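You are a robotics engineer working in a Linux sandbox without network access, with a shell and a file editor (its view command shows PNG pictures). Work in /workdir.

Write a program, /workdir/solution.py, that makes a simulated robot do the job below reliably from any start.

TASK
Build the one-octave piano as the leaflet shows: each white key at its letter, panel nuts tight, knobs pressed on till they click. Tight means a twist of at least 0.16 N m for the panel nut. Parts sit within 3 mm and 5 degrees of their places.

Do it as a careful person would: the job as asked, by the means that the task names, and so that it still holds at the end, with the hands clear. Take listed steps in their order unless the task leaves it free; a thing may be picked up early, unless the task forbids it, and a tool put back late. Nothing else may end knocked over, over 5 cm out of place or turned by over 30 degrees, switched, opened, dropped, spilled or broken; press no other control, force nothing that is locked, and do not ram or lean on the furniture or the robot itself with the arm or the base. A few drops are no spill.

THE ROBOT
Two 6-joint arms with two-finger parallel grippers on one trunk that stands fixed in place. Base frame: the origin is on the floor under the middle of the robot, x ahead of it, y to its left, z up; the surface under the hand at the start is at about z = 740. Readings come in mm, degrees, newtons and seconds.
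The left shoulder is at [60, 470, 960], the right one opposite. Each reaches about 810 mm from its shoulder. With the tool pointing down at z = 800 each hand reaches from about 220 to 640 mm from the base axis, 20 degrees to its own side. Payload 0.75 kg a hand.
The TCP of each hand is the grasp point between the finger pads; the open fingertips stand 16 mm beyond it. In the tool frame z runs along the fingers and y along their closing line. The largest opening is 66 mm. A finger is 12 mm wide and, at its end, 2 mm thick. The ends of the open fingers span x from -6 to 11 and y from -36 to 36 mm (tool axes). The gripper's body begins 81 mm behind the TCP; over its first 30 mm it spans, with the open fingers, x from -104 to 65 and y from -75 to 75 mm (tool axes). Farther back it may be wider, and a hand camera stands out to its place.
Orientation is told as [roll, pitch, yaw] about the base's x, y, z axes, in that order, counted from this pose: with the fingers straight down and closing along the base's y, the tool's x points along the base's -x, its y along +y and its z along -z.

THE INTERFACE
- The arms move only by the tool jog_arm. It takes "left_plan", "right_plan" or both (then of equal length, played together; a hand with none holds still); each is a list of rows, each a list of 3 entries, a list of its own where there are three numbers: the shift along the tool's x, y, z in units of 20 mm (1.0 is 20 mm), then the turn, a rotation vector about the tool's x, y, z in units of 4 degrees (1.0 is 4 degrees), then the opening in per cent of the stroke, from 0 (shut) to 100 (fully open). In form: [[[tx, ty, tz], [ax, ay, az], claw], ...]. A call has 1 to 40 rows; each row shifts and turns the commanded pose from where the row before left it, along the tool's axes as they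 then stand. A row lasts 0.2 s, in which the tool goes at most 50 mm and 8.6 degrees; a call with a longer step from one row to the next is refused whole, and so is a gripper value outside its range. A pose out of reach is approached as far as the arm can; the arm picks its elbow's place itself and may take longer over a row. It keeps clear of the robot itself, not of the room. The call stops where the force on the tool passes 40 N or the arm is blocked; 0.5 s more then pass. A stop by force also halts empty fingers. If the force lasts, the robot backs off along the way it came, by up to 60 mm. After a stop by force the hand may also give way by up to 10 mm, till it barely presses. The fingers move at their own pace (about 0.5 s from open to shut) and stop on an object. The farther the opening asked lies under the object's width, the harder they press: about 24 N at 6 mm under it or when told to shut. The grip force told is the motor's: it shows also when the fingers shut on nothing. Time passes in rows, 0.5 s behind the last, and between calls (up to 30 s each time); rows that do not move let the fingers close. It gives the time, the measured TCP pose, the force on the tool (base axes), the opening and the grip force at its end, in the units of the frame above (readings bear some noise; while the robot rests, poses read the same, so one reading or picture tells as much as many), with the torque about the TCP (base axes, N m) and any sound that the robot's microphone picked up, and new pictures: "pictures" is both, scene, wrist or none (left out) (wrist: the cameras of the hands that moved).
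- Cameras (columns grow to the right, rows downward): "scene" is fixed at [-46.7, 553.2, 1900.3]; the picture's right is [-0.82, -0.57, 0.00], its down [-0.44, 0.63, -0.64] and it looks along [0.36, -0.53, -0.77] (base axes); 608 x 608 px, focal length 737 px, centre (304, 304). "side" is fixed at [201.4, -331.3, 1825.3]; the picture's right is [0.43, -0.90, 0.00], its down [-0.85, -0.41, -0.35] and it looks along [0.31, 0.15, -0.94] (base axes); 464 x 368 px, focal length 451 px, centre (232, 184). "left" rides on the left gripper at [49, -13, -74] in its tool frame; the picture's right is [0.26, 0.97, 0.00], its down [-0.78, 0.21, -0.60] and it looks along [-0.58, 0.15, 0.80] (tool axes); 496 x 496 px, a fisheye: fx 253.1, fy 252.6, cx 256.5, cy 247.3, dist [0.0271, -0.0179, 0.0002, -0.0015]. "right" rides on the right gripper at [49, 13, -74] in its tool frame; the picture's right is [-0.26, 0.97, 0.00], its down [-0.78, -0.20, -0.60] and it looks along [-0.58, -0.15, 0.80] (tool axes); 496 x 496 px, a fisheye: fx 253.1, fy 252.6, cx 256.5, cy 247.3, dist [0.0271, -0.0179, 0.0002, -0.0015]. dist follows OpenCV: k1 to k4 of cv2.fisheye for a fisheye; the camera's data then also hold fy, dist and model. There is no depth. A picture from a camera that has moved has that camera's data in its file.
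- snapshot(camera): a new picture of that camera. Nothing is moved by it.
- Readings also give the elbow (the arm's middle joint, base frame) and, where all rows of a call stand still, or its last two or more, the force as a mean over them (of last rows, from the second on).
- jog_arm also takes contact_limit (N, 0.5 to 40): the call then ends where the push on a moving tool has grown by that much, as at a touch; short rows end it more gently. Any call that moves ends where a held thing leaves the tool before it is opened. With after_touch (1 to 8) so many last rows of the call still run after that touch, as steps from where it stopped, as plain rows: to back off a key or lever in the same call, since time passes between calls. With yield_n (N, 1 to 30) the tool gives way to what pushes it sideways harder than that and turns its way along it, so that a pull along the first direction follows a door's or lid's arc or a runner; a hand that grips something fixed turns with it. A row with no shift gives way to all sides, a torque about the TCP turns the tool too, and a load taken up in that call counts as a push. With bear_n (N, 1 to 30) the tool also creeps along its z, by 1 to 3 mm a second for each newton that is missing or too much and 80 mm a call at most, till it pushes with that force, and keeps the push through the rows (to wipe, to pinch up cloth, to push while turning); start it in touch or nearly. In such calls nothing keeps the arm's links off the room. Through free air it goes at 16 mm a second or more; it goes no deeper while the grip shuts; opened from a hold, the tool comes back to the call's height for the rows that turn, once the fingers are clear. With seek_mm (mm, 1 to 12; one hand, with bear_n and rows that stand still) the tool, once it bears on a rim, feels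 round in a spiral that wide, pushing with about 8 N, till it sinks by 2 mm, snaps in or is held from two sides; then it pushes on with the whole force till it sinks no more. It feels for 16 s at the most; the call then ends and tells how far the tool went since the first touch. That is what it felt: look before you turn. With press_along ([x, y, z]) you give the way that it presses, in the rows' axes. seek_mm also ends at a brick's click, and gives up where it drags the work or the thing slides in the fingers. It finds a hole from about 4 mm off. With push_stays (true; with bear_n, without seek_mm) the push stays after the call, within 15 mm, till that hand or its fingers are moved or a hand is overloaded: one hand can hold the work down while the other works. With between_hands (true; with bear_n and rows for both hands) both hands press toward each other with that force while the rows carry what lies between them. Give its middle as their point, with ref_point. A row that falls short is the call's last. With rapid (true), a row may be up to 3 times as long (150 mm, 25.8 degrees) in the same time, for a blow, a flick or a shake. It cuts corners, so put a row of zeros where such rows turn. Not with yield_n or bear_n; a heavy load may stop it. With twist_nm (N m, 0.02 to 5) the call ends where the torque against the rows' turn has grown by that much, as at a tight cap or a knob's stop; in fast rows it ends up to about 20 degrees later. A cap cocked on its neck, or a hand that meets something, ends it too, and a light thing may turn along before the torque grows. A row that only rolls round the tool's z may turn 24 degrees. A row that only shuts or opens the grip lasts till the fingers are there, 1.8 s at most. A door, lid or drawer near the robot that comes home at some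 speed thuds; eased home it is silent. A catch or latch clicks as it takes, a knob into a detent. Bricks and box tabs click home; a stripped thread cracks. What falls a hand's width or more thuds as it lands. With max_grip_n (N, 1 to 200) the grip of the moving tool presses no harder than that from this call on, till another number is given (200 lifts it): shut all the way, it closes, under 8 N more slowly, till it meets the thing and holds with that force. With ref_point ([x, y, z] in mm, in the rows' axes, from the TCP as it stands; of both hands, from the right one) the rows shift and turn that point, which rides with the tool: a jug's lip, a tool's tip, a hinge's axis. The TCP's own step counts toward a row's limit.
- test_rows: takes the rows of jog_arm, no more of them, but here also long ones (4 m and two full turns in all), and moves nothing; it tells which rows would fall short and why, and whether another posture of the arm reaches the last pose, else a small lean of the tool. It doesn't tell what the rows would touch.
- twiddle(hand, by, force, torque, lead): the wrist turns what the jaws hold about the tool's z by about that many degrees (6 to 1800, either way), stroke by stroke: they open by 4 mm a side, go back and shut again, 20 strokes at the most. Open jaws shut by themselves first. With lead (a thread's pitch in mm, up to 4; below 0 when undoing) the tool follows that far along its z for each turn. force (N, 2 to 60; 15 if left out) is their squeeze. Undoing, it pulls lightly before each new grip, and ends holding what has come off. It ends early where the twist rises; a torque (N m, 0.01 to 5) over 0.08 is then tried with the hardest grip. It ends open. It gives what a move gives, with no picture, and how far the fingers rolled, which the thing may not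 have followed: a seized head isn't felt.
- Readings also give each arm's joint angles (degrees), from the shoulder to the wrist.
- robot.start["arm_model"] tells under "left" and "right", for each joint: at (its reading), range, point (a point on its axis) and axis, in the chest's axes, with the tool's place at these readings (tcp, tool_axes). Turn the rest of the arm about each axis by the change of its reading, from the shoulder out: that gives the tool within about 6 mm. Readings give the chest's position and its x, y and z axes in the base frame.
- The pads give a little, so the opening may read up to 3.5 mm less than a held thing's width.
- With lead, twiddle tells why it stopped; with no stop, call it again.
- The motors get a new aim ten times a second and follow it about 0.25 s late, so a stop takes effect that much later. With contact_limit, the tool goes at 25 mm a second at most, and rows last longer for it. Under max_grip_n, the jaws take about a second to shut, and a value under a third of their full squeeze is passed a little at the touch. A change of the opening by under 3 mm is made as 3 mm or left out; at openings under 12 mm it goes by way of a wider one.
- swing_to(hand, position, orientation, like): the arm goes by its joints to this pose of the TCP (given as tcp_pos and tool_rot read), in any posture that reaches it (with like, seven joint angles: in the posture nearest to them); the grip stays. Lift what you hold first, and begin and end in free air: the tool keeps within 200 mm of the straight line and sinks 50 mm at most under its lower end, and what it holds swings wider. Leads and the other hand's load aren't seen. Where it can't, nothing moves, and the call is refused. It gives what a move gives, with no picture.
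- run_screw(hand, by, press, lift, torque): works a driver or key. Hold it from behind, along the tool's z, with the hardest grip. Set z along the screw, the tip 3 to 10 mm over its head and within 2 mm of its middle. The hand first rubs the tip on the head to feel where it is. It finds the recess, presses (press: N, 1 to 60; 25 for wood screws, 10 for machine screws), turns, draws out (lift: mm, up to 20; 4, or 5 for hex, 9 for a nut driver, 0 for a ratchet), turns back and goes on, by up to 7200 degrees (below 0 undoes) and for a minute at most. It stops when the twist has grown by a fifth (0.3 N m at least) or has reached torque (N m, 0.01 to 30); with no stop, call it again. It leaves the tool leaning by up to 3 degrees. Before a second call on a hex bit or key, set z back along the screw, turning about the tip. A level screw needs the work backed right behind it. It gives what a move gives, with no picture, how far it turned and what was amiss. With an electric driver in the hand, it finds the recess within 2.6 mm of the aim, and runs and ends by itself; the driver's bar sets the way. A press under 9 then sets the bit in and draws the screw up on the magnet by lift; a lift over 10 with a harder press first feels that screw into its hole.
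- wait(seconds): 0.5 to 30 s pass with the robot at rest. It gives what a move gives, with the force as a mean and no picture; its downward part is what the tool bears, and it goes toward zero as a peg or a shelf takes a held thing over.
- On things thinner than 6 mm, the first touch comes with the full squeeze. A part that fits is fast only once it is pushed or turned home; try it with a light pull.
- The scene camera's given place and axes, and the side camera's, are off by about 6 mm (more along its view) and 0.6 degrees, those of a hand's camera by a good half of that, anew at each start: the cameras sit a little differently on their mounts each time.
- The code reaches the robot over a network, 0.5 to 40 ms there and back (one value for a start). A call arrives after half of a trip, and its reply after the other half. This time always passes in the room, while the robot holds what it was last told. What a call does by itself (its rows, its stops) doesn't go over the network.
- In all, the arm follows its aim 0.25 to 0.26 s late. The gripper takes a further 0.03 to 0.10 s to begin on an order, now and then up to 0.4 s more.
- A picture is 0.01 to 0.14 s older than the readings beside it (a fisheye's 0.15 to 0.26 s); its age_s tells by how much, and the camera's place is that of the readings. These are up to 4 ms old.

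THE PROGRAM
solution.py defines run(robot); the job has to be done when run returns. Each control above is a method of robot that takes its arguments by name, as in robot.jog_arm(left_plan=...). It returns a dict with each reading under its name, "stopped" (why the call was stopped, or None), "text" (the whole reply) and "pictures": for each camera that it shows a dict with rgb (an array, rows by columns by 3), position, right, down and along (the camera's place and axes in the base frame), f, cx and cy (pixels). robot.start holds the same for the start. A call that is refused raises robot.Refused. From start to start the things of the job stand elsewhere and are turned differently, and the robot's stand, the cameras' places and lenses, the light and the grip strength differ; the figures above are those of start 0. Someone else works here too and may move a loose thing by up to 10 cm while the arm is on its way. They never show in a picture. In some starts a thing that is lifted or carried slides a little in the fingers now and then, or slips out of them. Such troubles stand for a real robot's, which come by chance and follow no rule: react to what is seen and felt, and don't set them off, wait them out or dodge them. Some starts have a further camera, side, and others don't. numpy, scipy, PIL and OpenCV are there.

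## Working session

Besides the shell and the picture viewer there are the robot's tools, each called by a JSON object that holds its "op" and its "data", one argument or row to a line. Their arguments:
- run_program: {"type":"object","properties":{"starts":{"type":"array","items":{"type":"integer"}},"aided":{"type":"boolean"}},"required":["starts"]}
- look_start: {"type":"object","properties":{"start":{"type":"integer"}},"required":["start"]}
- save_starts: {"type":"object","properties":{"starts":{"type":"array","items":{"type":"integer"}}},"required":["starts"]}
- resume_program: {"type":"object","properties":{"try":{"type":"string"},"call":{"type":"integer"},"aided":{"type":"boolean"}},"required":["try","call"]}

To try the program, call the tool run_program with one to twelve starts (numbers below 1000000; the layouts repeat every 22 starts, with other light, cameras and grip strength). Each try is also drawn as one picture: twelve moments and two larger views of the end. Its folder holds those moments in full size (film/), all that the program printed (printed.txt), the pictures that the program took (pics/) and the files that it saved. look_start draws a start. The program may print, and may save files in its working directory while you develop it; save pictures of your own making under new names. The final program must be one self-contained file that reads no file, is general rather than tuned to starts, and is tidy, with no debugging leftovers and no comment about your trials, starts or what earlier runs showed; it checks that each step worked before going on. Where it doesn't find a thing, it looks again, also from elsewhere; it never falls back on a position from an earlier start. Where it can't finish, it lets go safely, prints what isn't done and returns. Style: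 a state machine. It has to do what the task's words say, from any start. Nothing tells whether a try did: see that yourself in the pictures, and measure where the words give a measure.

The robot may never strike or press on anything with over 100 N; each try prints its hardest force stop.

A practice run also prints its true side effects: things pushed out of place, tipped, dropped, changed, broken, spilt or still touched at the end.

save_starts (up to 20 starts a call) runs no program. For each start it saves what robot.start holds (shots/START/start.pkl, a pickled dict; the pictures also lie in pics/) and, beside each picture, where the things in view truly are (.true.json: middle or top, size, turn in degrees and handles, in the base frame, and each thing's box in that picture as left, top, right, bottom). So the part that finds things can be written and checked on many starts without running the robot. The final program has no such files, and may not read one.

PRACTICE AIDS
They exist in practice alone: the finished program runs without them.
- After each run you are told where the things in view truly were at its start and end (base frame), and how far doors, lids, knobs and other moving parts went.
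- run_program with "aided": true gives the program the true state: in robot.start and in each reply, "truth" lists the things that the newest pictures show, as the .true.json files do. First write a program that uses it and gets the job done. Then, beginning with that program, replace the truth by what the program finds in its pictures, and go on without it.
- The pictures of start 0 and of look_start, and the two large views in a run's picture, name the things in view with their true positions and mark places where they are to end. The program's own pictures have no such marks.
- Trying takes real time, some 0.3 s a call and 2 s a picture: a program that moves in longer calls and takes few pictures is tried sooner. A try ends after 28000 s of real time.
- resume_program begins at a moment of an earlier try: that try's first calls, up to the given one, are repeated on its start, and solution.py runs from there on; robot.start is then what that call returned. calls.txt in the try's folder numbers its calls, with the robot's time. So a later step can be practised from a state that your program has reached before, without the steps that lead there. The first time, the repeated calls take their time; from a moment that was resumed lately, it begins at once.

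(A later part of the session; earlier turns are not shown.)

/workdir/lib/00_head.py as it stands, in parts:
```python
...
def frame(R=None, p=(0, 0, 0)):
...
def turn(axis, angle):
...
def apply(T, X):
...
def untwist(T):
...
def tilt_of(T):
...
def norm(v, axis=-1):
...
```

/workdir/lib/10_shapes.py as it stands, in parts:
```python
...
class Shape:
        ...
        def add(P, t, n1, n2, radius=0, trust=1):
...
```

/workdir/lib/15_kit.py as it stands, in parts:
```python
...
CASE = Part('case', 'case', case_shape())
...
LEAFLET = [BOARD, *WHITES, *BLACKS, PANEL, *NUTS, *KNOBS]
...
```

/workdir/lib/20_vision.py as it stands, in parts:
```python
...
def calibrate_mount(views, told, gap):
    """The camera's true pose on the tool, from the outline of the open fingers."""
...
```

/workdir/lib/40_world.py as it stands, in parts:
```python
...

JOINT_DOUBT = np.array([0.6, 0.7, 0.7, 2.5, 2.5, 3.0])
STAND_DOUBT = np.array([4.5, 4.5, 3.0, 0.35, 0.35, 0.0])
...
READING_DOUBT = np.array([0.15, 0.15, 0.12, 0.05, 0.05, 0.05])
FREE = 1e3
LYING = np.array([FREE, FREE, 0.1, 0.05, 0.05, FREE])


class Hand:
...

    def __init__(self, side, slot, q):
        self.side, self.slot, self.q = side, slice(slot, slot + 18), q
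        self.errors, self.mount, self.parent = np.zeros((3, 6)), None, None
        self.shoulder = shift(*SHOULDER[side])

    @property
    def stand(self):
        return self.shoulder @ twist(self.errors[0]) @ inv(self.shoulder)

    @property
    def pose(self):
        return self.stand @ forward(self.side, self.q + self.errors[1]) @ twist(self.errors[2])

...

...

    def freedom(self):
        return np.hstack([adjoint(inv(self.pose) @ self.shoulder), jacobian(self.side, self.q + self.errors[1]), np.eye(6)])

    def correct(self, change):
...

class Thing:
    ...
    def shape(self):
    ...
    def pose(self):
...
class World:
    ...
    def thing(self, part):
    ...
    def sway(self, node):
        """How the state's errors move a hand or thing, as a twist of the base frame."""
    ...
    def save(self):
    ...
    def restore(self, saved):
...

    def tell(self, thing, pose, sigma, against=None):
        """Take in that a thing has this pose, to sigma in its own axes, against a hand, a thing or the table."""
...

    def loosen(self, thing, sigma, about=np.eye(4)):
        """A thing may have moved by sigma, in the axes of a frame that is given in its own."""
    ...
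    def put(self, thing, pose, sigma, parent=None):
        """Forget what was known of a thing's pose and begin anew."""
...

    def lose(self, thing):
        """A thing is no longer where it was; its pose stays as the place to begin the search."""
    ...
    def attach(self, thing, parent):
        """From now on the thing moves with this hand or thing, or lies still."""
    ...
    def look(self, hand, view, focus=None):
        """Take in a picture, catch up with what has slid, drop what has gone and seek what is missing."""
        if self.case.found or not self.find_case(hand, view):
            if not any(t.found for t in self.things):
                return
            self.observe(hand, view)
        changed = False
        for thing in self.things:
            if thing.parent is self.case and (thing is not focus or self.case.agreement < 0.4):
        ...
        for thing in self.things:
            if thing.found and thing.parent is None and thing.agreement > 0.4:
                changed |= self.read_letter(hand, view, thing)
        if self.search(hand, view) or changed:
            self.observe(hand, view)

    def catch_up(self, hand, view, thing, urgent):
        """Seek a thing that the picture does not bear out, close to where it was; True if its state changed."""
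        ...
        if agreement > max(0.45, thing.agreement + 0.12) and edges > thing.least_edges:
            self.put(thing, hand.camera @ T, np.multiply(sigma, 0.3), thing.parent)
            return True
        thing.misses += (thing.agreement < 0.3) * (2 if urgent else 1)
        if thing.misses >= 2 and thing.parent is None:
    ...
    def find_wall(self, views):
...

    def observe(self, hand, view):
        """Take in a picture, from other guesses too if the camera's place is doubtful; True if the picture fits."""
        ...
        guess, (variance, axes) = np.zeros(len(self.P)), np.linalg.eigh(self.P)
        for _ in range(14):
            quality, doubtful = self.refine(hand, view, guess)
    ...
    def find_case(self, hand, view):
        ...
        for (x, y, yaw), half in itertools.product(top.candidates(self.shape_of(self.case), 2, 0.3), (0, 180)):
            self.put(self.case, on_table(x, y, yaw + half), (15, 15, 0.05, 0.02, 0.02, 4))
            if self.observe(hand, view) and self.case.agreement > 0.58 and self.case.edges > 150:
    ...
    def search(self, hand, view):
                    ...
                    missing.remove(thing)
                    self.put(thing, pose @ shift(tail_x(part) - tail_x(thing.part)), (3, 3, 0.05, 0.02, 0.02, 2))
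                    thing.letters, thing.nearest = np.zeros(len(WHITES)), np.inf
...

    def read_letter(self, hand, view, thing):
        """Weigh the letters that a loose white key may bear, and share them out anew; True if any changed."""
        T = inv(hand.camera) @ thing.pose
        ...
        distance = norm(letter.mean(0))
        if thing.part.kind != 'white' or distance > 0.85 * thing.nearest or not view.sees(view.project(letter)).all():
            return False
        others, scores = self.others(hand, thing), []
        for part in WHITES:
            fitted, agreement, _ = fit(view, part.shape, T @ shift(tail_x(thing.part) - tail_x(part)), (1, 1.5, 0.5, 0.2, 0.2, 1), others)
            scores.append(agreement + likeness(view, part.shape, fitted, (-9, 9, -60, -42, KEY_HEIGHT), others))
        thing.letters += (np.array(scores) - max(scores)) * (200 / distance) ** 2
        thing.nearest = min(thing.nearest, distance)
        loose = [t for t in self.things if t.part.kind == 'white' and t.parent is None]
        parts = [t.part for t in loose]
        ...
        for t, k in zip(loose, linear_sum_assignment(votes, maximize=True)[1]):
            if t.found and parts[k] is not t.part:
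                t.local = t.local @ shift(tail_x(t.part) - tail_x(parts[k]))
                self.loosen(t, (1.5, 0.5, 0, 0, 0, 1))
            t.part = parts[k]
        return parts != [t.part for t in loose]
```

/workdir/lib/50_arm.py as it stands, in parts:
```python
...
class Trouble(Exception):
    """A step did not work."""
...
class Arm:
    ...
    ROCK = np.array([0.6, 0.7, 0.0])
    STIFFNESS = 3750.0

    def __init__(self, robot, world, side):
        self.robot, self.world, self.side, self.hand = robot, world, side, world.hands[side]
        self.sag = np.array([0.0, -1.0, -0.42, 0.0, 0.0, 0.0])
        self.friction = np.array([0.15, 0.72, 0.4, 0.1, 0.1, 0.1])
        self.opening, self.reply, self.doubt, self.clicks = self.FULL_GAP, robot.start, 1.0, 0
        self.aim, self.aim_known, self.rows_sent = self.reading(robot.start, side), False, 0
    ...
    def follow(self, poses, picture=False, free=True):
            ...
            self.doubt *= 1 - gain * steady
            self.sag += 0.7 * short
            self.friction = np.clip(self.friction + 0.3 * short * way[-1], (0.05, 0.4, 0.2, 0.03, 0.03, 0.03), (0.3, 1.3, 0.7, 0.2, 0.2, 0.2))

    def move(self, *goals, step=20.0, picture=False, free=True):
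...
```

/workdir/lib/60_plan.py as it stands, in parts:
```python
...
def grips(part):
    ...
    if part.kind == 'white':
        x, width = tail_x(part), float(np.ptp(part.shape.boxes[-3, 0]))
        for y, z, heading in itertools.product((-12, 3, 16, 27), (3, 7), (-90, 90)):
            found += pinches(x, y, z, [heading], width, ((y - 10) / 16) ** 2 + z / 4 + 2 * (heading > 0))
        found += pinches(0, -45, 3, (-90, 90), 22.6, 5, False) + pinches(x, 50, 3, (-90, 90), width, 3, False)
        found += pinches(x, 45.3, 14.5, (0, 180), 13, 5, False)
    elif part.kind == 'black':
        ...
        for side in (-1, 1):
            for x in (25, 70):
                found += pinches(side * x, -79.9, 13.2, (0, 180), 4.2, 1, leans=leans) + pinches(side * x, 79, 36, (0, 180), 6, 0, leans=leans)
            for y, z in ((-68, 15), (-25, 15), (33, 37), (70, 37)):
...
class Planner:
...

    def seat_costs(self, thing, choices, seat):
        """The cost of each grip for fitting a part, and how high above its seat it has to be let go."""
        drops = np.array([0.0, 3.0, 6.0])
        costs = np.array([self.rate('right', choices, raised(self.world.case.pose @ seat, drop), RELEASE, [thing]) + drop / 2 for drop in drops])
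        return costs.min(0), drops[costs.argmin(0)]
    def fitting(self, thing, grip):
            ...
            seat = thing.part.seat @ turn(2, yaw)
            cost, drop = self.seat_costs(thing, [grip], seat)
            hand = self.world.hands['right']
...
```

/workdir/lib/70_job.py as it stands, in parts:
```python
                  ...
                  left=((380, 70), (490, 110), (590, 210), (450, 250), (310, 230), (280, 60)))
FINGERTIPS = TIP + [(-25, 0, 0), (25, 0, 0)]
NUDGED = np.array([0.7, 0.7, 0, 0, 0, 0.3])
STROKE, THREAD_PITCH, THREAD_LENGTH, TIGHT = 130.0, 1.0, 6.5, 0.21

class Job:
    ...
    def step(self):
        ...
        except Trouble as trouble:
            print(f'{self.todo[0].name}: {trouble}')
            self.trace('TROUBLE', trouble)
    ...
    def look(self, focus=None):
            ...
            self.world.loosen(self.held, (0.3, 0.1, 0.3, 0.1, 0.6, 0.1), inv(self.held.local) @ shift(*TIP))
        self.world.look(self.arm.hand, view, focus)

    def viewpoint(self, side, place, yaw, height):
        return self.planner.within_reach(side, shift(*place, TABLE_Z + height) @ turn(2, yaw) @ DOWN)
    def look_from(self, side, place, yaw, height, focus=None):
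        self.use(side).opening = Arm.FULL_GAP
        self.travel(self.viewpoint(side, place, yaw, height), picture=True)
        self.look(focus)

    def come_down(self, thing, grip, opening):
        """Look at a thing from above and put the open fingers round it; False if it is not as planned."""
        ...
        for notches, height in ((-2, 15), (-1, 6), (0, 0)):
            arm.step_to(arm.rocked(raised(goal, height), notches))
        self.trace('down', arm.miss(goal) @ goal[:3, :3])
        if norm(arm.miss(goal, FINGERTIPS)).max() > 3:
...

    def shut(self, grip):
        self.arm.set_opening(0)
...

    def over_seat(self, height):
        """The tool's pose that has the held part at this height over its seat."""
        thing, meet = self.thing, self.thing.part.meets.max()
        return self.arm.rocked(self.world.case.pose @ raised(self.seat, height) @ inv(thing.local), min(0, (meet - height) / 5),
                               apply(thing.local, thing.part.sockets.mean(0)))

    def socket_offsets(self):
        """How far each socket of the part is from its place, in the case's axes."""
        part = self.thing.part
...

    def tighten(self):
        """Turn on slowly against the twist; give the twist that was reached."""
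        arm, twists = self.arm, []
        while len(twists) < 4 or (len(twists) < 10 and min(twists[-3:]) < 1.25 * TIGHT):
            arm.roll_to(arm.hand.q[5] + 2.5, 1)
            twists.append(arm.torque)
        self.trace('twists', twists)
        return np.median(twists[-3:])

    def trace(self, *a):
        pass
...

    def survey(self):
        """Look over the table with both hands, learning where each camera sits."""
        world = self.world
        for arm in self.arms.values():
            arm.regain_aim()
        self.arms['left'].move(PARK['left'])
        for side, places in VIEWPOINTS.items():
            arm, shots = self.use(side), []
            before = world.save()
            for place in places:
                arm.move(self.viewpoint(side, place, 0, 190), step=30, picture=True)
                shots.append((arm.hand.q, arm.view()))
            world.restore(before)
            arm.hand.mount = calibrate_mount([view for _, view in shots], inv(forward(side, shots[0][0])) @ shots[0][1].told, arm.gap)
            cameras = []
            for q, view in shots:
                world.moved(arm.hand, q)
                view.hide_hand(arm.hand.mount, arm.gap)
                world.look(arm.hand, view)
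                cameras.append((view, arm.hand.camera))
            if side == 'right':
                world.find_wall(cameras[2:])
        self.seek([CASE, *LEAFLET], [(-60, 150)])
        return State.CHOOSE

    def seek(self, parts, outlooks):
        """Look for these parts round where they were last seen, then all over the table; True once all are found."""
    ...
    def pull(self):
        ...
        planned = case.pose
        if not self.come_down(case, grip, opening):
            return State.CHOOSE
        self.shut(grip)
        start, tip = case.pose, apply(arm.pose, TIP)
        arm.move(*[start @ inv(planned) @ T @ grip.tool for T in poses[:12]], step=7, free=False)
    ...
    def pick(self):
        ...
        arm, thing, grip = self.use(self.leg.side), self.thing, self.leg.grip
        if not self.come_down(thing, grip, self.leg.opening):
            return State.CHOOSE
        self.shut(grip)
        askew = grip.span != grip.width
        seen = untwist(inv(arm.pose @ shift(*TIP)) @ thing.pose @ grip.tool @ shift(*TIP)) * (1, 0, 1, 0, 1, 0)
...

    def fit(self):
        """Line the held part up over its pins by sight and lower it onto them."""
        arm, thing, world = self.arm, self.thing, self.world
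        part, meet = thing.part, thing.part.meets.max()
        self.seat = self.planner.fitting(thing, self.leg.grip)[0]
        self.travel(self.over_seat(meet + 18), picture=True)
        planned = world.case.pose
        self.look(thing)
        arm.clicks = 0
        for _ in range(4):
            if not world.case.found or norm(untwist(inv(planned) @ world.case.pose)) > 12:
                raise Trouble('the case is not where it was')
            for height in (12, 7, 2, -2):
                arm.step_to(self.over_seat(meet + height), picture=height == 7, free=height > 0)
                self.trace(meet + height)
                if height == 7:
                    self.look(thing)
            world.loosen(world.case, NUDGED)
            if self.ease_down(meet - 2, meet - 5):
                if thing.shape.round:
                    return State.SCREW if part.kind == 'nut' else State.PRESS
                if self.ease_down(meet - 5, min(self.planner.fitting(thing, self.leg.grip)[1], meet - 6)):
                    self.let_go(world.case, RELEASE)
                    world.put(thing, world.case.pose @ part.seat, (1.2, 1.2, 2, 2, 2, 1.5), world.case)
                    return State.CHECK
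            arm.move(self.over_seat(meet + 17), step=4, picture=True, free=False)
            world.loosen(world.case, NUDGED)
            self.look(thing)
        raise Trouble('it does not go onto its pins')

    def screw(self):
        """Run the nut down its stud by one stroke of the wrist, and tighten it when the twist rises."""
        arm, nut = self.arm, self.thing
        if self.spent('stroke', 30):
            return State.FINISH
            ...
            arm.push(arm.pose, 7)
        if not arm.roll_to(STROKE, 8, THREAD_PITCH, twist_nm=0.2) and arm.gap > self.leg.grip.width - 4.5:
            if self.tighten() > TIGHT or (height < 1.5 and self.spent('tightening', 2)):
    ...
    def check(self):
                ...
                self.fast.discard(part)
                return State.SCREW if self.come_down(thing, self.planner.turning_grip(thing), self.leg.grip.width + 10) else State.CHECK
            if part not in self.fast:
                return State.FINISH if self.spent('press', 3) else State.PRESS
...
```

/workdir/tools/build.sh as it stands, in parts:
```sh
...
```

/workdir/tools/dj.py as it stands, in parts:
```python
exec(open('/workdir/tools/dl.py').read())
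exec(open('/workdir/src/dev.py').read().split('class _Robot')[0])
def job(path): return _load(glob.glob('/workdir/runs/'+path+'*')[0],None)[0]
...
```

```bash
cd /workdir; cp -r lib old/lib_ctx_c; python - <<'EOF'
import re
def sub(f,a,b,n=1):
    s=open(f).read(); assert s.count(a)>=1,(f,a); assert n==0 or s.count(a)==n,(f,a,s.count(a)); open(f,'w').write(s.replace(a,b))
W='lib/40_world.py'; A='lib/50_arm.py'; P='lib/60_plan.py'; J='lib/70_job.py'
# ---- world
sub(W,"JOINT_DOUBT = np.array([0.6, 0.7, 0.7, 2.5, 2.5, 3.0])","JOINT_DOUBT = np.array([0.6, 0.7, 0.7, 2.8, 2.8, 3.5])")
sub(W,"FREE = 1e3\nLYING = np.array([FREE, FREE, 0.1, 0.05, 0.05, FREE])\n","LEVEL = np.diag([1, 1, 0, 0, 0, 1])\n")
sub(W,"self.errors, self.mount, self.parent = np.zeros((3, 6)), None, None","self.errors, self.mount, self.parent, self.anchored = np.zeros((3, 6)), None, None, False")
s=open(W).read(); a=s.index("    def tell(self"); b=s.index("    def loosen(self"); open(W,'w').write(s[:a]+s[b:])
sub(W,'''    def lose(self, thing):''','''    def sight(self, hand, thing, pose, sigma):
        """A thing is seen lying at this pose; its place on the table shares the errors of the hand that sees it."""
        self.put(thing, pose, np.zeros(6))
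        here, A = shift(*pose[:3, 3]), np.eye(len(self.P))
        A[thing.slot] = adjoint(inv(pose) @ here) @ LEVEL @ adjoint(inv(here)) @ self.sway(hand)
        self.P = A @ self.P @ A.T
        self.loosen(thing, sigma)

    def lose(self, thing):''')
sub(W,'''        if self.case.found or not self.find_case(hand, view):
            if not any(t.found for t in self.things):
                return
            self.observe(hand, view)
        changed = False
''','''        if not hand.anchored:
            if not self.anchor(hand, view):
                return
        elif self.case.found or not self.find_case(hand, view):
            self.observe(hand, view)
        changed = False
''')
sub(W,'''            if thing.found and thing.parent is None and thing.agreement > 0.4:
                changed |= self.read_letter(hand, view, thing)
''','''            if thing.found and thing.parent is None and (thing.agreement > 0.3 or thing is focus):
                changed |= self.read_letter(hand, view, thing, thing is focus and not thing.recognised)
''')
sub(W,'''    def catch_up(self''','''    def anchor(self, hand, view):
        """Learn how a hand truly stands from a first clear sight of the case; True if that worked."""
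        before = self.save()
        if self.case.found:
            good = self.observe(hand, view, 40) and self.case.agreement > 0.5 and self.case.edges > 120
        else:
            good = self.find_case(hand, view)
        if not good:
            self.restore(before)
        hand.anchored = good
        return good

    def catch_up(self''')
sub(W,"def observe(self, hand, view):","def observe(self, hand, view, guesses=14):")
sub(W,"for _ in range(14):","for _ in range(guesses):")
sub(W,"            self.put(thing, hand.camera @ T, np.multiply(sigma, 0.3), thing.parent)\n","            self.put(thing, hand.camera @ T, np.multiply(sigma, 0.5), thing.parent)\n")
sub(W,"self.put(self.case, on_table(x, y, yaw + half), (15, 15, 0.05, 0.02, 0.02, 4))","self.sight(hand, self.case, on_table(x, y, yaw + half), (12, 12, 0.05, 0.02, 0.02, 4))")
sub(W,"self.put(thing, pose @ shift(tail_x(part) - tail_x(thing.part)), (3, 3, 0.05, 0.02, 0.02, 2))","self.sight(hand, thing, pose @ shift((tail_x(part) - tail_x(thing.part)) / 2), (3, 3, 0.05, 0.02, 0.02, 2))")
sub(W,"self.read_letter(hand, view, thing)\n                    news","self.read_letter(hand, view, thing, True)\n                    news")
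sub(W,"def read_letter(self, hand, view, thing):","def read_letter(self, hand, view, thing, urgent):")
sub(W,'''        if thing.part.kind != 'white' or distance > 0.85 * thing.nearest or not view.sees(view.project(letter)).all():
            return False
        others, scores = self.others(hand, thing), []
        for part in WHITES:
            fitted, agreement, _ = fit(view, part.shape, T @ shift(tail_x(thing.part) - tail_x(part)), (1, 1.5, 0.5, 0.2, 0.2, 1), others)
            scores.append(agreement + likeness(view, part.shape, fitted, (-9, 9, -60, -42, KEY_HEIGHT), others))
        thing.letters += (np.array(scores) - max(scores)) * (200 / distance) ** 2
        thing.nearest = min(thing.nearest, distance)
''','''        if thing.part.kind != 'white' or (distance > 0.85 * thing.nearest and not urgent) or not view.sees(view.project(letter)).all():
            return False
        others, scores, poses = self.others(hand, thing), [], {}
        for part in WHITES:
            start = T @ shift((tail_x(thing.part) - tail_x(part)) / 2)
            poses[part], agreement, _ = fit(view, part.shape, start, (3, 1.5, 0.3, 0.1, 0.1, 2), others, scatter=True)
            scores.append(agreement + likeness(view, part.shape, poses[part], (-9, 9, -60, -42, KEY_HEIGHT), others))
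        thing.letters = thing.letters + (np.array(scores) - max(scores)) * (200 / distance) ** 2
        thing.nearest = min(thing.nearest, distance)
''')
sub(W,'''            if t.found and parts[k] is not t.part:
                t.local = t.local @ shift(tail_x(t.part) - tail_x(parts[k]))
                self.loosen(t, (1.5, 0.5, 0, 0, 0, 1))
''','''            if t is thing or (t.found and parts[k] is not t.part):
                t.local = t.local @ (inv(T) @ poses[parts[k]] if t is thing else shift((tail_x(t.part) - tail_x(parts[k])) / 2))
                self.loosen(t, (2, 0.5, 0, 0, 0, 1.5))
''')
sub(W,"        return parts != [t.part for t in loose]\n","        return True\n")
sub(W,'and share them out anew; True if any changed."""','and share them out anew; True if one was read."""')
sub(W,'''    def freedom(self):
        return np.eye(6)
''','''    @property
    def recognised(self):
        return self.part.kind != 'white' or (self.nearest < 200 and WHITES[self.letters.argmax()] is self.part)

    def freedom(self):
        return np.eye(6)
''')
# ---- arm
sub(A,'''    STIFFNESS = 3750.0
''','''    STIFFNESS = 3750.0
    SAG, SAG_RANGE = np.array([0.0, -1.2, -0.45, 0.0, 0.0, 0.0]), np.array([0.12, 0.5, 0.35, 0.25, 0.3, 0.25])
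    FRICTION = np.array([0.15, 0.88, 0.43, 0.1, 0.1, 0.1])
''')
sub(A,'''        self.sag = np.array([0.0, -1.0, -0.42, 0.0, 0.0, 0.0])
        self.friction = np.array([0.15, 0.72, 0.4, 0.1, 0.1, 0.1])
''','''        self.sag, self.friction = self.SAG, self.FRICTION
''')
sub(A,'''            self.sag += 0.7 * short
            self.friction = np.clip(self.friction + 0.3 * short * way[-1], (0.05, 0.4, 0.2, 0.03, 0.03, 0.03), (0.3, 1.3, 0.7, 0.2, 0.2, 0.2))
''','''            self.sag = np.clip(self.sag + 0.7 * short, self.SAG - self.SAG_RANGE, self.SAG + self.SAG_RANGE)
            self.friction = np.clip(self.friction + 0.3 * short * way[-1], 0.6 * self.FRICTION, 1.45 * self.FRICTION)
''')
# ---- plan
sub(P,'''        x, width = tail_x(part), float(np.ptp(part.shape.boxes[-3, 0]))
''','''        x, width = float(part.shape.boxes[-3, 0].mean()), float(np.ptp(part.shape.boxes[-3, 0]))
''')
sub(P,"found += pinches(x, 45.3, 14.5, (0, 180), 13, 5, False)","found += pinches(tail_x(part), 45.3, 14.5, (0, 180), 13, 3.5)")
sub(P,"pinches(side * x, 79, 36, (0, 180), 6, 0, leans=leans)","pinches(side * x, 79, 38, (0, 180), 6, 1, leans=(-5, 0, 5))")
sub(P,"for x in (25, 70):","for x in (25, 75):")
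sub(P,"drops = np.array([0.0, 3.0, 6.0])","drops = np.array([3.0, 0.0])")
EOF
grep -n "tell\|LYING\|FREE" lib/*.py
```

```text
lib/40_world.py:104:        """Where the parts first lay tells where the table reaches and where battens and leaflet stand."""
```

```bash
cd /workdir; cat > tools/ed.py <<'EOF'
W='/workdir/lib/40_world.py'; A='/workdir/lib/50_arm.py'; P='/workdir/lib/60_plan.py'; J='/workdir/lib/70_job.py'; V='/workdir/lib/20_vision.py'; K='/workdir/lib/15_kit.py'; H='/workdir/lib/00_head.py'; S='/workdir/lib/10_shapes.py'; D='/workdir/src/dev.py'
def sub(f,a,b,n=1):
    s=open(f).read(); assert s.count(a)>=1,(f,a); assert n==0 or s.count(a)==n,(f,a,s.count(a)); open(f,'w').write(s.replace(a,b))
def between(f,a,b,new):
    s=open(f).read(); assert s.count(a)==1,(a,s.count(a)); i=s.index(a); j=s.index(b,i+1) if b else len(s); open(f,'w').write(s[:i]+new+s[j:])
EOF
python - <<'EOF'
exec(open('/workdir/tools/ed.py').read())
sub(P,'''    def seat_costs(self, thing, choices, seat):
        """The cost of each grip for fitting a part, and how high above its seat it has to be let go."""
        drops = np.array([3.0, 0.0])
''','''    def seat_costs(self, thing, choices, seat, drops=np.array([3.0, 0.0])):
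        """The cost of each grip for fitting a part, and how high above its seat it has to be let go."""
''')
sub(P,"cost, drop = self.seat_costs(thing, [grip], seat)","cost, drop = self.seat_costs(thing, [grip], seat, np.array([4.5, 3.0, 1.5, 0.0]))")
between(J,"    def come_down(self","    def shut(self",'''    def look_over(self, thing, grip):
        """Look at a thing from above its grip; True if it is as planned."""
        arm, planned, part = self.arm, thing.pose, thing.part
        arm.opening = Arm.FULL_GAP
        self.travel(self.planner.hover(arm.side, planned @ grip.tool, arm.opening), picture=True)
        self.look(thing)
        return thing.found and thing.part is part and norm(apply(thing.pose, skin(part.shape)) - apply(planned, skin(part.shape))).max() < 12

    def come_down(self, thing, grip, opening):
        """Put the open fingers round a thing and shut them."""
        arm, goal = self.arm, thing.pose @ grip.tool
        arm.opening, above = opening, arm.rocked(raised(goal, 25), -3)
        arm.move(frame(above[:3, :3], (*above[:2, 3], arm.pose[2, 3] - 4)), above, step=8)
        for tolerance in (1.5, 2.2, 3.0):
            for notches, height in ((-2, 15), (-1, 6), (0, 0)):
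                arm.step_to(arm.rocked(raised(goal, height), notches))
            self.trace('down', arm.miss(goal) @ goal[:3, :3])
            if norm(arm.miss(goal, FINGERTIPS)).max() < tolerance:
                return self.shut(grip)
            arm.move(above, step=8, free=False)
        raise Trouble(f'the fingers did not get down round the {thing.part.name}')

''')
between(J,"    def over_seat(self","    def socket_offsets",'''    def over_seat(self, height):
        """The tool's pose that has the held part at this height over its seat, a white key's head swung clear of its neighbour."""
        thing, part = self.thing, self.thing.part
        swing = turn(2, HEAD_SWING * np.clip((height - 7) / 4, 0, 1) * (part.kind == 'white'))
        pose = self.world.case.pose @ raised(self.seat, height) @ shift(*part.sockets[0]) @ swing @ shift(*-part.sockets[0])
        return self.arm.rocked(pose @ inv(thing.local), min(0, (part.meets.max() - height) / 5), apply(thing.local, part.sockets.mean(0)))

''')
between(J,"    def tighten(self","    def trace(",'''    def tighten(self):
        """Turn on slowly against the twist; give the twist that was read at least twice."""
        arm, twists = self.arm, [0.0, 0.0]
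        while len(twists) < 7 and sorted(twists)[-2] < 1.2 * TIGHT:
            arm.roll_to(arm.hand.q[5] + 2.5, 1)
            twists.append(arm.torque)
        self.trace('twists', twists)
        return sorted(twists)[-2]

''')
between(J,"    def survey(self","    def seek(self",'''    def survey(self):
        """Learn where each camera sits and how each hand stands, and look over the table with both."""
        world = self.world
        for arm in self.arms.values():
            arm.regain_aim()
        self.arms['left'].move(PARK['left'])
        for side, places in VIEWPOINTS.items():
            arm, views = self.use(side), []
            for place in places[::-1]:
                arm.move(self.viewpoint(side, place, 0, 190), step=30, picture=True)
                views.append(arm.view())
            arm.hand.mount = calibrate_mount(views, inv(forward(side, arm.hand.q)) @ views[-1].told, arm.gap)
            for place, yaw in ANCHORS[side]:
                self.look_from(side, place, yaw, 190)
                if arm.hand.anchored:
                    break
            else:
                return State.FINISH
            shots = [self.look_from(side, p, 0, 190) for p in (*np.add(place, np.outer((0.25, 0.6), np.subtract(places[0], place))), *places)]
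            if side == 'right':
                world.find_wall(shots[4:])
        self.seek([CASE, *LEAFLET], [(-60, 150)])
        return State.CHOOSE

''')
sub(J,'''        self.world.look(self.arm.hand, view, focus)
''','''        self.world.look(self.arm.hand, view, focus)
        return view, self.arm.hand.camera
''')
sub(J,'''        self.travel(self.viewpoint(side, place, yaw, height), picture=True)
        self.look(focus)
''','''        self.travel(self.viewpoint(side, place, yaw, height), picture=True)
        return self.look(focus)
''')
sub(J,"FINGERTIPS =",'''ANCHORS = dict(right=(((550, -160), 10), ((550, -160), 50), ((450, -170), 0), ((560, -260), 30), ((500, -100), -30), ((380, -170), 0)),
               left=(((440, 20), -50), ((440, 20), -90), ((520, 100), -80), ((350, -20), -25), ((440, 20), -20), ((350, -20), -70)))
FINGERTIPS =''')
sub(J,"STROKE, THREAD_PITCH, THREAD_LENGTH, TIGHT = 130.0, 1.0, 6.5, 0.21","HEAD_SWING, SIDESTEPS = 0.9, (0, 0, 0.6, -0.6, 1.1, -1.1)\nSTROKE, THREAD_PITCH, THREAD_LENGTH, TIGHT = 130.0, 1.0, 6.5, 0.2")
sub(J,'''        if not self.come_down(case, grip, opening):
            return State.CHOOSE
        self.shut(grip)
''','''        if not self.look_over(case, grip):
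            return State.CHOOSE
        self.come_down(case, grip, opening)
''')
sub(J,'''        if not self.come_down(thing, grip, self.leg.opening):
            return State.CHOOSE
        self.shut(grip)
''','''        if not self.look_over(thing, grip):
            return State.CHOOSE
        if self.leg.spot is None and not thing.recognised and not self.spent('reading', 3):
            self.look_from(arm.side, apply(thing.pose, (0, -30, 0))[:2], 40 * self.count[thing.part, 'reading'] - 80, 80, thing)
            return State.CHOOSE
        self.come_down(thing, grip, self.leg.opening)
''')
between(J,"    def fit(self","    def screw(self",'''    def fit(self):
        """Line the held part up over its pins by sight and lower it onto them."""
        arm, thing, world = self.arm, self.thing, self.world
        part, meet = thing.part, thing.part.meets.max()
        seat = self.seat = self.planner.fitting(thing, self.leg.grip)[0]
        self.travel(self.over_seat(meet + 18), picture=True)
        planned = world.case.pose
        self.look(thing)
        arm.clicks = 0
        for sidestep in SIDESTEPS:
            if not world.case.found or norm(untwist(inv(planned) @ world.case.pose)) > 12:
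                raise Trouble('the case is not where it was')
            if tilt_of(inv(self.leg.grip.held) @ inv(thing.local)) > (6 if thing.shape.round else 12):
                raise Trouble('it has slid in the fingers')
            self.seat = shift(sidestep) @ seat
            for height in (12, 7, 2, -2):
                arm.step_to(self.over_seat(meet + height), picture=height == 7, free=height > 0)
                self.trace(meet + height)
                if height == 7:
                    self.look(thing)
            world.loosen(world.case, NUDGED)
            if self.ease_down(meet - 2, meet - 5):
                if thing.shape.round:
                    return State.SCREW if part.kind == 'nut' else State.PRESS
                if self.ease_down(meet - 5, min(self.planner.fitting(thing, self.leg.grip)[1], meet - 6)):
                    self.let_go(world.case, RELEASE)
                    world.put(thing, world.case.pose @ part.seat, (1.2, 1.2, 2, 2, 2, 1.5), world.case)
                    return State.CHECK
            arm.move(self.over_seat(meet + 17), step=4, picture=True, free=False)
            world.loosen(world.case, NUDGED)
            self.look(thing)
        raise Trouble('it does not go onto its pins')

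''')
sub(J,"arm.step_to(arm.rocked(raised(goal, height), notches))\n                self.trace('   centred'","arm.step_to(arm.rocked(raised(goal, height), notches), free=height > 0)\n                self.trace('   centred'")
sub(J,"twist_nm=0.2)","twist_nm=0.14)")
sub(J,'''                return State.SCREW if self.come_down(thing, self.planner.turning_grip(thing), self.leg.grip.width + 10) else State.CHECK
''','''                grip = self.planner.turning_grip(thing)
                if self.look_over(thing, grip):
                    self.come_down(thing, grip, grip.width + 10)
                    world.attach(thing, arm.hand)
                    return State.SCREW
                return State.FINISH if self.spent('nut look', 5) else State.CHECK
''')
sub(J,"print(f'{self.todo[0].name}: {trouble}')","print(f'{self.todo[0].name if self.todo else \"end\"}: {trouble}')")
EOF
tools/build.sh "_R.n>3"; (timeout 500 python tools/p1.py 0 1 2 3 4 5 6 7 8 9 10 > tmp/p1a.txt &  timeout 500 python tools/p1.py 11 12 13 14 15 16 17 18 19 20 21 > tmp/p1b.txt; wait); cat tmp/p1a.txt tmp/p1b.txt | cut -c1-420
```

```text
0 10s board:r-15 PULL(25,-80|102 mm, yaw 1) C:r5 D:r15 E:l15>(365,75) E:r-5 F:r5>(565,-350) F:r-5 G:r-5 A:l10>(365,75) A:r-10 B:r-5 C:l-20>(415,25) C:r-15 PULL(108,33|132 mm, yaw -8) 1:l35>(440,-50) 1:r0 2:l5>(390,50) 2:r-10 3:r25 4:l0>(340,75) 4:r-10 5:r15>(615,-500) 5:r0 panel:r0 572/0.6 466/0.1 551/0.2 525/0.1 502/0.1 moved 188
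1 8s board:r0 PULL(-25,-80|90 mm, yaw 11) C:r0 D:r5 E:l0>(365,25) E:r-5 F:r15 G:r-5 A:l-10>(390,0) A:r-5 B:r-5 C:r-25>(415,-25) C:r10 1:l40s30>(415,-25) 1:r5 2:r0 3:r-10 4:r20 5:r0 panel:r0 569/0.5 483/0.1 553/0.3 531/0.2 514/0.1 moved 79
2 10s board:r0 PULL(-25,-80|132 mm, yaw 5) C:r0 D:r5 E:l5>(340,25) E:r-5 F:r-5 G:r-5 A:l45s14>(340,25) A:r-5 B:r0 C:l20>(340,25) C:r10 1:l38s33>(415,0) 1:r10 2:r20 3:r0 4:l0>(340,25) 4:r-5 5:r-20>(590,-500) 5:r0 PULL(108,33|48 mm, yaw -1) panel:r0 571/0.6 463/0.1 550/0.2 523/0.1 500/0.1 moved 141
3 11s PULL(25,-80|42 mm, yaw 2) board:r-10 PULL(-25,-80|102 mm, yaw 6) C:r5 D:r15 E:l20>(365,50) E:r-5 F:r-10 G:r-5 A:l45>(415,0) A:r10 B:r-5 C:l-30s14>(365,50) C:r-5 PULL(108,33|138 mm, yaw -4) 1:l30>(415,-25) 1:r5 2:l0>(340,25) 2:r5 3:r-25 4:l0>(365,25) 4:r5 5:r-20>(590,-500) 5:r0 panel:r0 572/0.6 477/0.1 553/0.3 530/0.2 510/0.1 moved 199
4 10s board:r-10 PULL(25,-80|132 mm, yaw -3) C:r0 D:r10 E:l5>(365,25) E:r-5 F:r5 G:r-5 A:l-10>(365,25) A:r-5 B:r0 C:l40s14>(365,25) C:r10 1:l-15>(340,25) 1:r5 2:l0>(340,25) 2:r0 3:r0 4:l0>(340,25) 4:r0 5:r15 PULL(108,33|54 mm, yaw -6) panel:r0 572/0.6 435/0.1 542/0.2 509/0.1 479/0.1 moved 146
5 14s PULL(-25,-80|54 mm, yaw 7) board:r-10 PULL(25,-80|78 mm, yaw 1) C:r15 D:r15 E:l-25>(390,25) E:r10 F:r-15 G:r0 A:l0>(390,25) A:r-5 B:r-5 C:l-25>(390,50) C:r5 PULL(108,33|168 mm, yaw -7) 1:l40>(465,-75) 1:r0 2:l0>(340,25) 2:r5 3:r25 4:l0>(340,25) 4:r5 5:r25>(590,-500) 5:r0 panel:r0 572/0.6 463/0.1 550/0.2 523/0.1 500/0.1 moved 213
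6 11s PULL(108,-25|48 mm, yaw 0) board:r-15 PULL(-25,-80|126 mm, yaw 9) C:r5 D:r20 E:l20>(340,100) E:r-10 F:r10>(565,-375) F:r-5 G:r-5 A:l-10>(340,100) A:r-10 B:r0 C:l-20>(340,100) C:r-10 1:l-15>(415,0) 1:r10 2:l0>(365,50) 2:r10 3:r35>(590,-475) 3:r0 4:l0>(365,50) 4:r10 5:r25 PULL(108,33|150 mm, yaw 1) panel:r0 572/0.6 516/0.1 565/0.4 549/0.2 538/0.2 moved 233
7 9s board:r0 PULL(25,-80|138 mm, yaw -7) C:r0 D:r5 E:l10>(365,0) E:r0 F:r-15 G:r-5 A:l15>(365,0) A:r0 B:r-5 C:r35>(390,-25) C:r5 1:l35>(415,-25) 1:r5 2:r10 3:r0 4:l0>(340,0) 4:r0 5:r0 PULL(108,33|30 mm, yaw -9) panel:r0 571/0.6 447/0.1 544/0.2 514/0.1 487/0.1 moved 141
8 10s board:r0 PULL(25,-80|102 mm, yaw -3) C:r0 D:r15 E:l0>(365,25) E:r-5 F:r5 G:r-5 A:l5>(340,25) A:r-5 B:r-5 C:l-15>(340,50) C:r5 1:l20>(340,25) 1:r5 2:l0>(340,25) 2:r5 3:r15 4:l0>(315,25) 4:r0 5:r0 PULL(108,33|60 mm, yaw -6) panel:r0 571/0.6 444/0.1 544/0.2 513/0.1 485/0.1 moved 122
9 9s board:r0 PULL(-108,-68|120 mm, yaw 22) C:r0 D:r5 E:l10>(365,0) E:r-5 F:r20 G:r-5 A:l-20>(390,0) A:r-5 B:r-5 C:l40s14>(315,50) C:r-5 1:l40s14>(415,-25) 1:r5 2:l5>(340,0) 2:r0 3:r45>(590,-425) 3:r0 4:l0>(315,25) 4:r0 5:r15 panel:r0 572/0.6 543/0.2 572/0.6 563/0.4 558/0.3 moved 74
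10 14s PULL(-25,-80|48 mm, yaw 6) board:r-10 PULL(25,-80|84 mm, yaw 1) C:r10 D:r20 E:l25>(415,25) E:r15 F:r15>(540,-450) F:r-5 G:r0 A:l10>(365,75) A:r-10 B:r-5 C:l-30>(390,75) C:r-10 PULL(108,33|156 mm, yaw -10) 1:l30>(440,-25) 1:r-5 2:l0>(365,50) 2:r10 3:r5 4:l0>(365,50) 4:r10 5:r0>(590,-500) 5:r0 panel:r0 570/0.6 474/0.1 551/0.3 527/0.1 507/0.1 moved 215
11 11s PULL(25,-80|30 mm, yaw 1) board:r-10 PULL(-75,-80|102 mm, yaw 14) C:r5 D:r10 E:l30>(390,0) E:r5 F:r15>(590,-325) F:r-10 G:r0 A:l-5>(390,0) A:r0 B:r0 C:l-20>(390,0) C:r-15 1:l20>(390,0) 1:r10 2:l0>(340,25) 2:r5 3:r10 4:l0>(365,25) 4:r5 5:r5 PULL(108,33|144 mm, yaw -6) panel:r0 571/0.6 484/0.1 555/0.3 533/0.2 515/0.1 moved 190
12 14s PULL(25,79|36 mm, yaw 4) board:r0>(440,-150) board:r-25 PULL(25,79|102 mm, yaw 12) C:r-5 D:r-20 E:l30>(415,25) E:r-10 F:r-10 G:r-5 A:l35>(415,25) A:r-10 B:r-5 C:l35>(415,25) C:r-5 1:l45s15>(365,25) 1:r5 2:l0>(365,25) 2:r-10 3:r15>(615,-400) 3:r-5 4:l0>(340,25) 4:r-5 5:r-10>(565,-500) 5:r-5 panel:r0 439/0.1 534/0.2 442/0.1 463/0.1 488/0.1 moved 129
13 9s board:r0 PULL(-75,-80|114 mm, yaw 15) C:r-5 D:r5 E:l-25>(340,50) E:r-5 F:r-5 G:r-5 A:l0>(340,50) A:r-5 B:r-5 C:r-30>(515,-375) C:r-5 1:l-5>(340,25) 1:r0 2:l0>(340,25) 2:r0 3:r0 4:l0>(315,50) 4:r5 5:r-5 PULL(108,33|54 mm, yaw 7) panel:r5 572/0.6 501/0.1 560/0.3 542/0.2 527/0.1 moved 113
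14 9s board:r5 PULL(-25,-80|132 mm, yaw 4) C:r0 D:r10 E:l-15>(365,25) E:r-5 F:r-5 G:r-5 A:l15>(340,25) A:r-5 B:r-10 C:l20>(340,50) C:r-5 1:l-30>(365,25) 1:r5 2:l-5>(315,25) 2:r0 3:r-5 4:l0>(315,25) 4:r0 5:r-15 PULL(108,33|72 mm, yaw 1) panel:r0 572/0.6 489/0.1 557/0.3 536/0.2 519/0.1 moved 130
15 10s board:r-15 PULL(-25,-80|126 mm, yaw 12) C:r15 D:l-10>(415,0) D:r0 E:l20>(415,0) E:r10 F:r5>(565,-350) F:r-5 G:r-5 A:l-10>(415,0) A:r-5 B:r-5 C:l35s15>(415,0) C:r-10 1:l35>(415,0) 1:r10 2:l0>(365,25) 2:r5 3:r-10 4:l0>(365,25) 4:r5 5:r-10 PULL(108,33|168 mm, yaw 5) panel:r0 574/0.7 509/0.1 564/0.4 547/0.2 534/0.2 moved 201
16 8s board:r0 PULL(-25,-80|126 mm, yaw 13) C:r10 D:r0 E:l15>(390,-25) E:r-5 F:r-5 G:r-5 A:l5>(340,0) A:r0 B:r-5 C:r-30>(565,-275) C:r5 1:l40>(415,-25) 1:r5 2:r10 3:r0 4:r20 5:r-20 panel:r0 573/0.7 464/0.1 551/0.2 524/0.1 501/0.1 moved 116
17 11s PULL(25,79|84 mm, yaw 13) board:r-15 C:r-5 PULL(-25,79|108 mm, yaw 3) D:r25 E:l15>(390,25) E:r-10 F:r5 G:r-5 A:l20>(340,75) A:r-5 B:r-5 C:l-30s14>(390,25) C:r-10 1:l-30>(390,25) 1:r10 2:l0>(390,25) 2:r-10 3:r0 4:l0>(365,50) 4:r10 5:r0 panel:r0 417/0.1 558/0.3 436/0.1 469/0.1 504/0.1 moved 139
18 15s PULL(-25,79|30 mm, yaw 4) board:r-15 C:r5 PULL(25,79|72 mm, yaw 11) D:l0>(415,25) D:r-10 E:l20>(390,25) E:r-10 F:r5>(565,-350) F:r5 G:r-5 A:l45>(415,0) A:r-5 B:r-5 PULL(108,33|66 mm, yaw 14) C:l-30>(465,0) C:r-10 1:l20>(365,25) 1:r5 2:l0>(365,25) 2:r5 3:r0 4:l0>(365,50) 4:r-10 5:r-5>(515,-500) 5:r-5 panel:r0 443/0.1 529/0.2 443/0.1 462/0.1 485/0.1 moved 119
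19 9s board:r-15 PULL(-25,-80|120 mm, yaw 11) C:r5 D:r5 E:l15>(390,0) E:r5 F:r-15 G:r-5 A:l-5>(390,0) A:r-5 B:r-5 C:l-25>(390,0) C:r10 1:l-30>(415,0) 1:r10 2:r25 3:r0 4:l-5>(365,0) 4:r0 5:r-25>(590,-450) 5:r0 PULL(108,33|114 mm, yaw -2) panel:r0 572/0.6 458/0.1 548/0.2 520/0.1 496/0.1 moved 175
20 10s board:r-10 PULL(25,-80|120 mm, yaw 0) C:r10 D:r5 E:l-10>(365,25) E:r-5 F:r-5 G:r-5 A:l-5>(365,25) A:r-5 B:r-5 C:l20>(365,50) C:r5 1:l0>(365,25) 1:r5 2:l0>(340,50) 2:r-5 3:r0 4:l0>(340,50) 4:r-5 5:r0>(590,-500) 5:r0 PULL(108,33|48 mm, yaw -5) panel:r0 571/0.6 449/0.1 545/0.2 516/0.1 489/0.1 moved 146
21 9s board:r-10 PULL(25,-80|114 mm, yaw -6) C:r5 D:r10 E:l5>(340,25) E:r-5 F:r-5 G:r-5 A:l40s14>(365,25) A:r-5 B:r-5 C:l20>(415,50) C:r-5 1:l-20>(340,25) 1:r5 2:r10 3:r0 4:l0>(340,25) 4:r0 5:r-5 PULL(108,33|78 mm, yaw -11) panel:r0 572/0.6 459/0.1 549/0.2 521/0.1 497/0.1 moved 141
```

```bash
cd /workdir; tools/build.sh "_R.n>130"; time timeout 550 python tools/mock.py 6 | tail -20; cut -c1-200 tmp/mock6/log.txt | head -50
```

```text
  mock: seated contact board at contact board [-0.2   0.32  1.05  0.09 -0.01  0.01]
  mock: seated key C at key C [-0.1   0.26  1.62  0.05  0.15  0.03]
  mock: seated key D at key D [ 0.04  0.33  0.18  0.05  0.03 -0.01]
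[0 0s] SURVEY contact board 
[11 21s] look 0011_001 r 3.5s jump 9.8 case 0.95/512  +case +contact board +key C +key E +wide key C +black key 1 +yellow knob poor: 
[12 22s] look 0012_002 r 2.2s jump 0.9 case 0.95/488  +key G +red knob key E=>key B poor: 
[13 24s] look 0013_003 r 2.0s jump 0.4 case 0.93/395  +key D +key E +black key 2 +top panel poor: wide key C 0.32/46
[14 26s] look 0014_004 r 1.1s jump 0.3 case 0.91/359  key E=>key F poor: 
[15 28s] look 0015_005 r 1.2s jump 0.2 case 0.94/406  +left nut poor: 
[16 30s] look 0016_006 r 1.5s jump 0.3 case 0.91/186  +black key 3 +black key 4 +right nut poor: 
[17 32s] look 0017_007 r 0.9s jump 0.2 case 0.87/126  poor: 
[18 35s] look 0018_008 r 1.0s jump 0.3 case 0.00/0  poor: 
[19 38s] look 0019_009 r 0.9s jump 0.1 case 0.80/68  poor: 
[20 41s] look 0020_010 r 0.9s jump 0.1 case 0.89/360  poor: 
[28 59s] look 0028_011 l 2.1s jump 14.3 case 0.93/540  +key E +key A +black key 5 poor: 
[29 62s] look 0029_012 l 0.4s jump 0.2 case 0.90/180  +green knob poor: 
[30 63s] look 0030_013 l 0.1s jump 0.4 case 0.87/111  poor: 
[31 64s] look 0031_014 l 0.1s jump 0.2 case 0.83/85  poor: 
[32 66s] look 0032_015 l 0.1s jump 0.3 case 0.89/193  poor: wide key C 0.33/48
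[33 68s] look 0033_016 l 0.5s jump 0.2 case 0.89/188  poor: 
[34 70s] look 0034_017 l 0.1s jump 0.1 case 0.76/67  poor: wide key C 0.29/42
[35 73s] look 0035_018 l 0.1s jump 0.2 case 0.00/0  poor: 
[36 75s] look 0036_019 l 0.1s jump 0.1 case 0.87/151  poor: 
[36 75s] PULL contact board tip [107.5  -25.    15.87] from [ 627.64 -119.05] -91 to [ 616.39 -165.71] -91
[40 84s] look 0040_020 r 0.4s jump 0.2 case 0.95/354 case 0.95/354 poor: 
[44 88s]    down [ 0.01 -0.08  0.05]
[50 96s] look 0050_021 r 0.2s jump 0.2 case 0.96/593 case 0.96/593 poor: 
[50 96s] PICK contact board right tip [0.   8.9  4.29] lean -15 head 180 span 12 open 24 
[51 101s] look 0051_022 r 0.1s jump 0.2 case 0.94/211 contact board 0.99/254 poor: 
[55 104s]    down [-0.21 -0.03 -0.07]
[57 106s] FIT contact board 
[58 108s] look 0058_023 r 0.2s jump 0.1 case 0.96/510 contact board 0.98/163 poor: 
[58 108s]    in hand [0.13 0.06 0.   0.03 0.03 0.02] to seat [-0.23  0.48 26.53  3.24 -0.65 -0.02]
[59 109s]    h 19.4 [-0.26  0.24  0.16 -0.26  0.24  0.1 ] [0 0 0] 11.4
[60 110s]    h 14.4 [-0.15  0.16  0.45 -0.15  0.16  0.38] [0 0 0] 11.4
[60 110s] look 0060_024 r 0.2s jump 0.0 case 0.96/484 contact board 0.99/163 poor: 
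[60 110s]    in hand [ 0.11  0.06 -0.    0.04  0.05  0.03] to seat [-0.15  0.14 15.06  1.26 -0.28 -0.01]
[61 110s]    h 9.4 [-0.26  0.21  0.38 -0.26  0.2   0.33] [0 0 0] 11.4
[62 111s]    h 5.4 [-0.08  0.17  0.44 -0.08  0.19  0.39] [0 0 0] 11.4
[63 111s]    h 3.9 [ 0.12 -0.22  0.23  0.12 -0.19  0.31] [0 0 0] 11.4
[64 112s]    h 2.4 [ 0.14 -0.16  0.32  0.14 -0.1   0.42] [0 0 0] 11.4
[64 112s] look 0064_025 r 0.2s jump 0.1 case 0.96/426 contact board 0.98/159 poor: 
[64 112s]    in hand [ 0.11  0.07 -0.01  0.05  0.03  0.03] to seat [ 0.14 -0.1   2.74 -0.08 -0.06  0.04]
[64 112s]    sockets [ 0.15 -0.15  2.69  0.15 -0.06  2.83]
[65 112s]    h 1.2 [-0.14  0.23  0.97 -0.14  0.27  0.92] [0 0 0] 11.4
[66 113s]    h 0.0 [-0.13  0.29  1.04 -0.13  0.32  1.  ] [0 0 0] 11.4
[66 113s] look 0066_026 r 0.1s jump 0.0 case 0.96/421 contact board 0.99/158 poor: 
[66 113s]    in hand [ 0.13  0.07 -0.02  0.04  0.01  0.02] to seat [-0.14  0.31  1.04  0.02 -0.01  0.02]
[66 113s]    sockets [-0.14  0.29  1.03 -0.14  0.33  1.05]
[68 115s] CHECK contact board 
[70 117s] look 0070_027 r 0.2s jump 0.0 case 0.97/968 contact board 0.99/253 poor: 
[70 117s]    seated [-0.04  0.01 -0.02  0.09 -0.04  0.02] 0.99/253
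[70 117s] PULL key C tip [-25.   -79.9   14.07] from [ 616.79 -165.8 ] -91 to [ 497.59 -182.21] -82
real	0m41.814s
user	0m41.584s
sys	0m0.224s
```

```bash
cd /workdir; tools/build.sh "_R.clock>3000"
```

```text
(no output)
```

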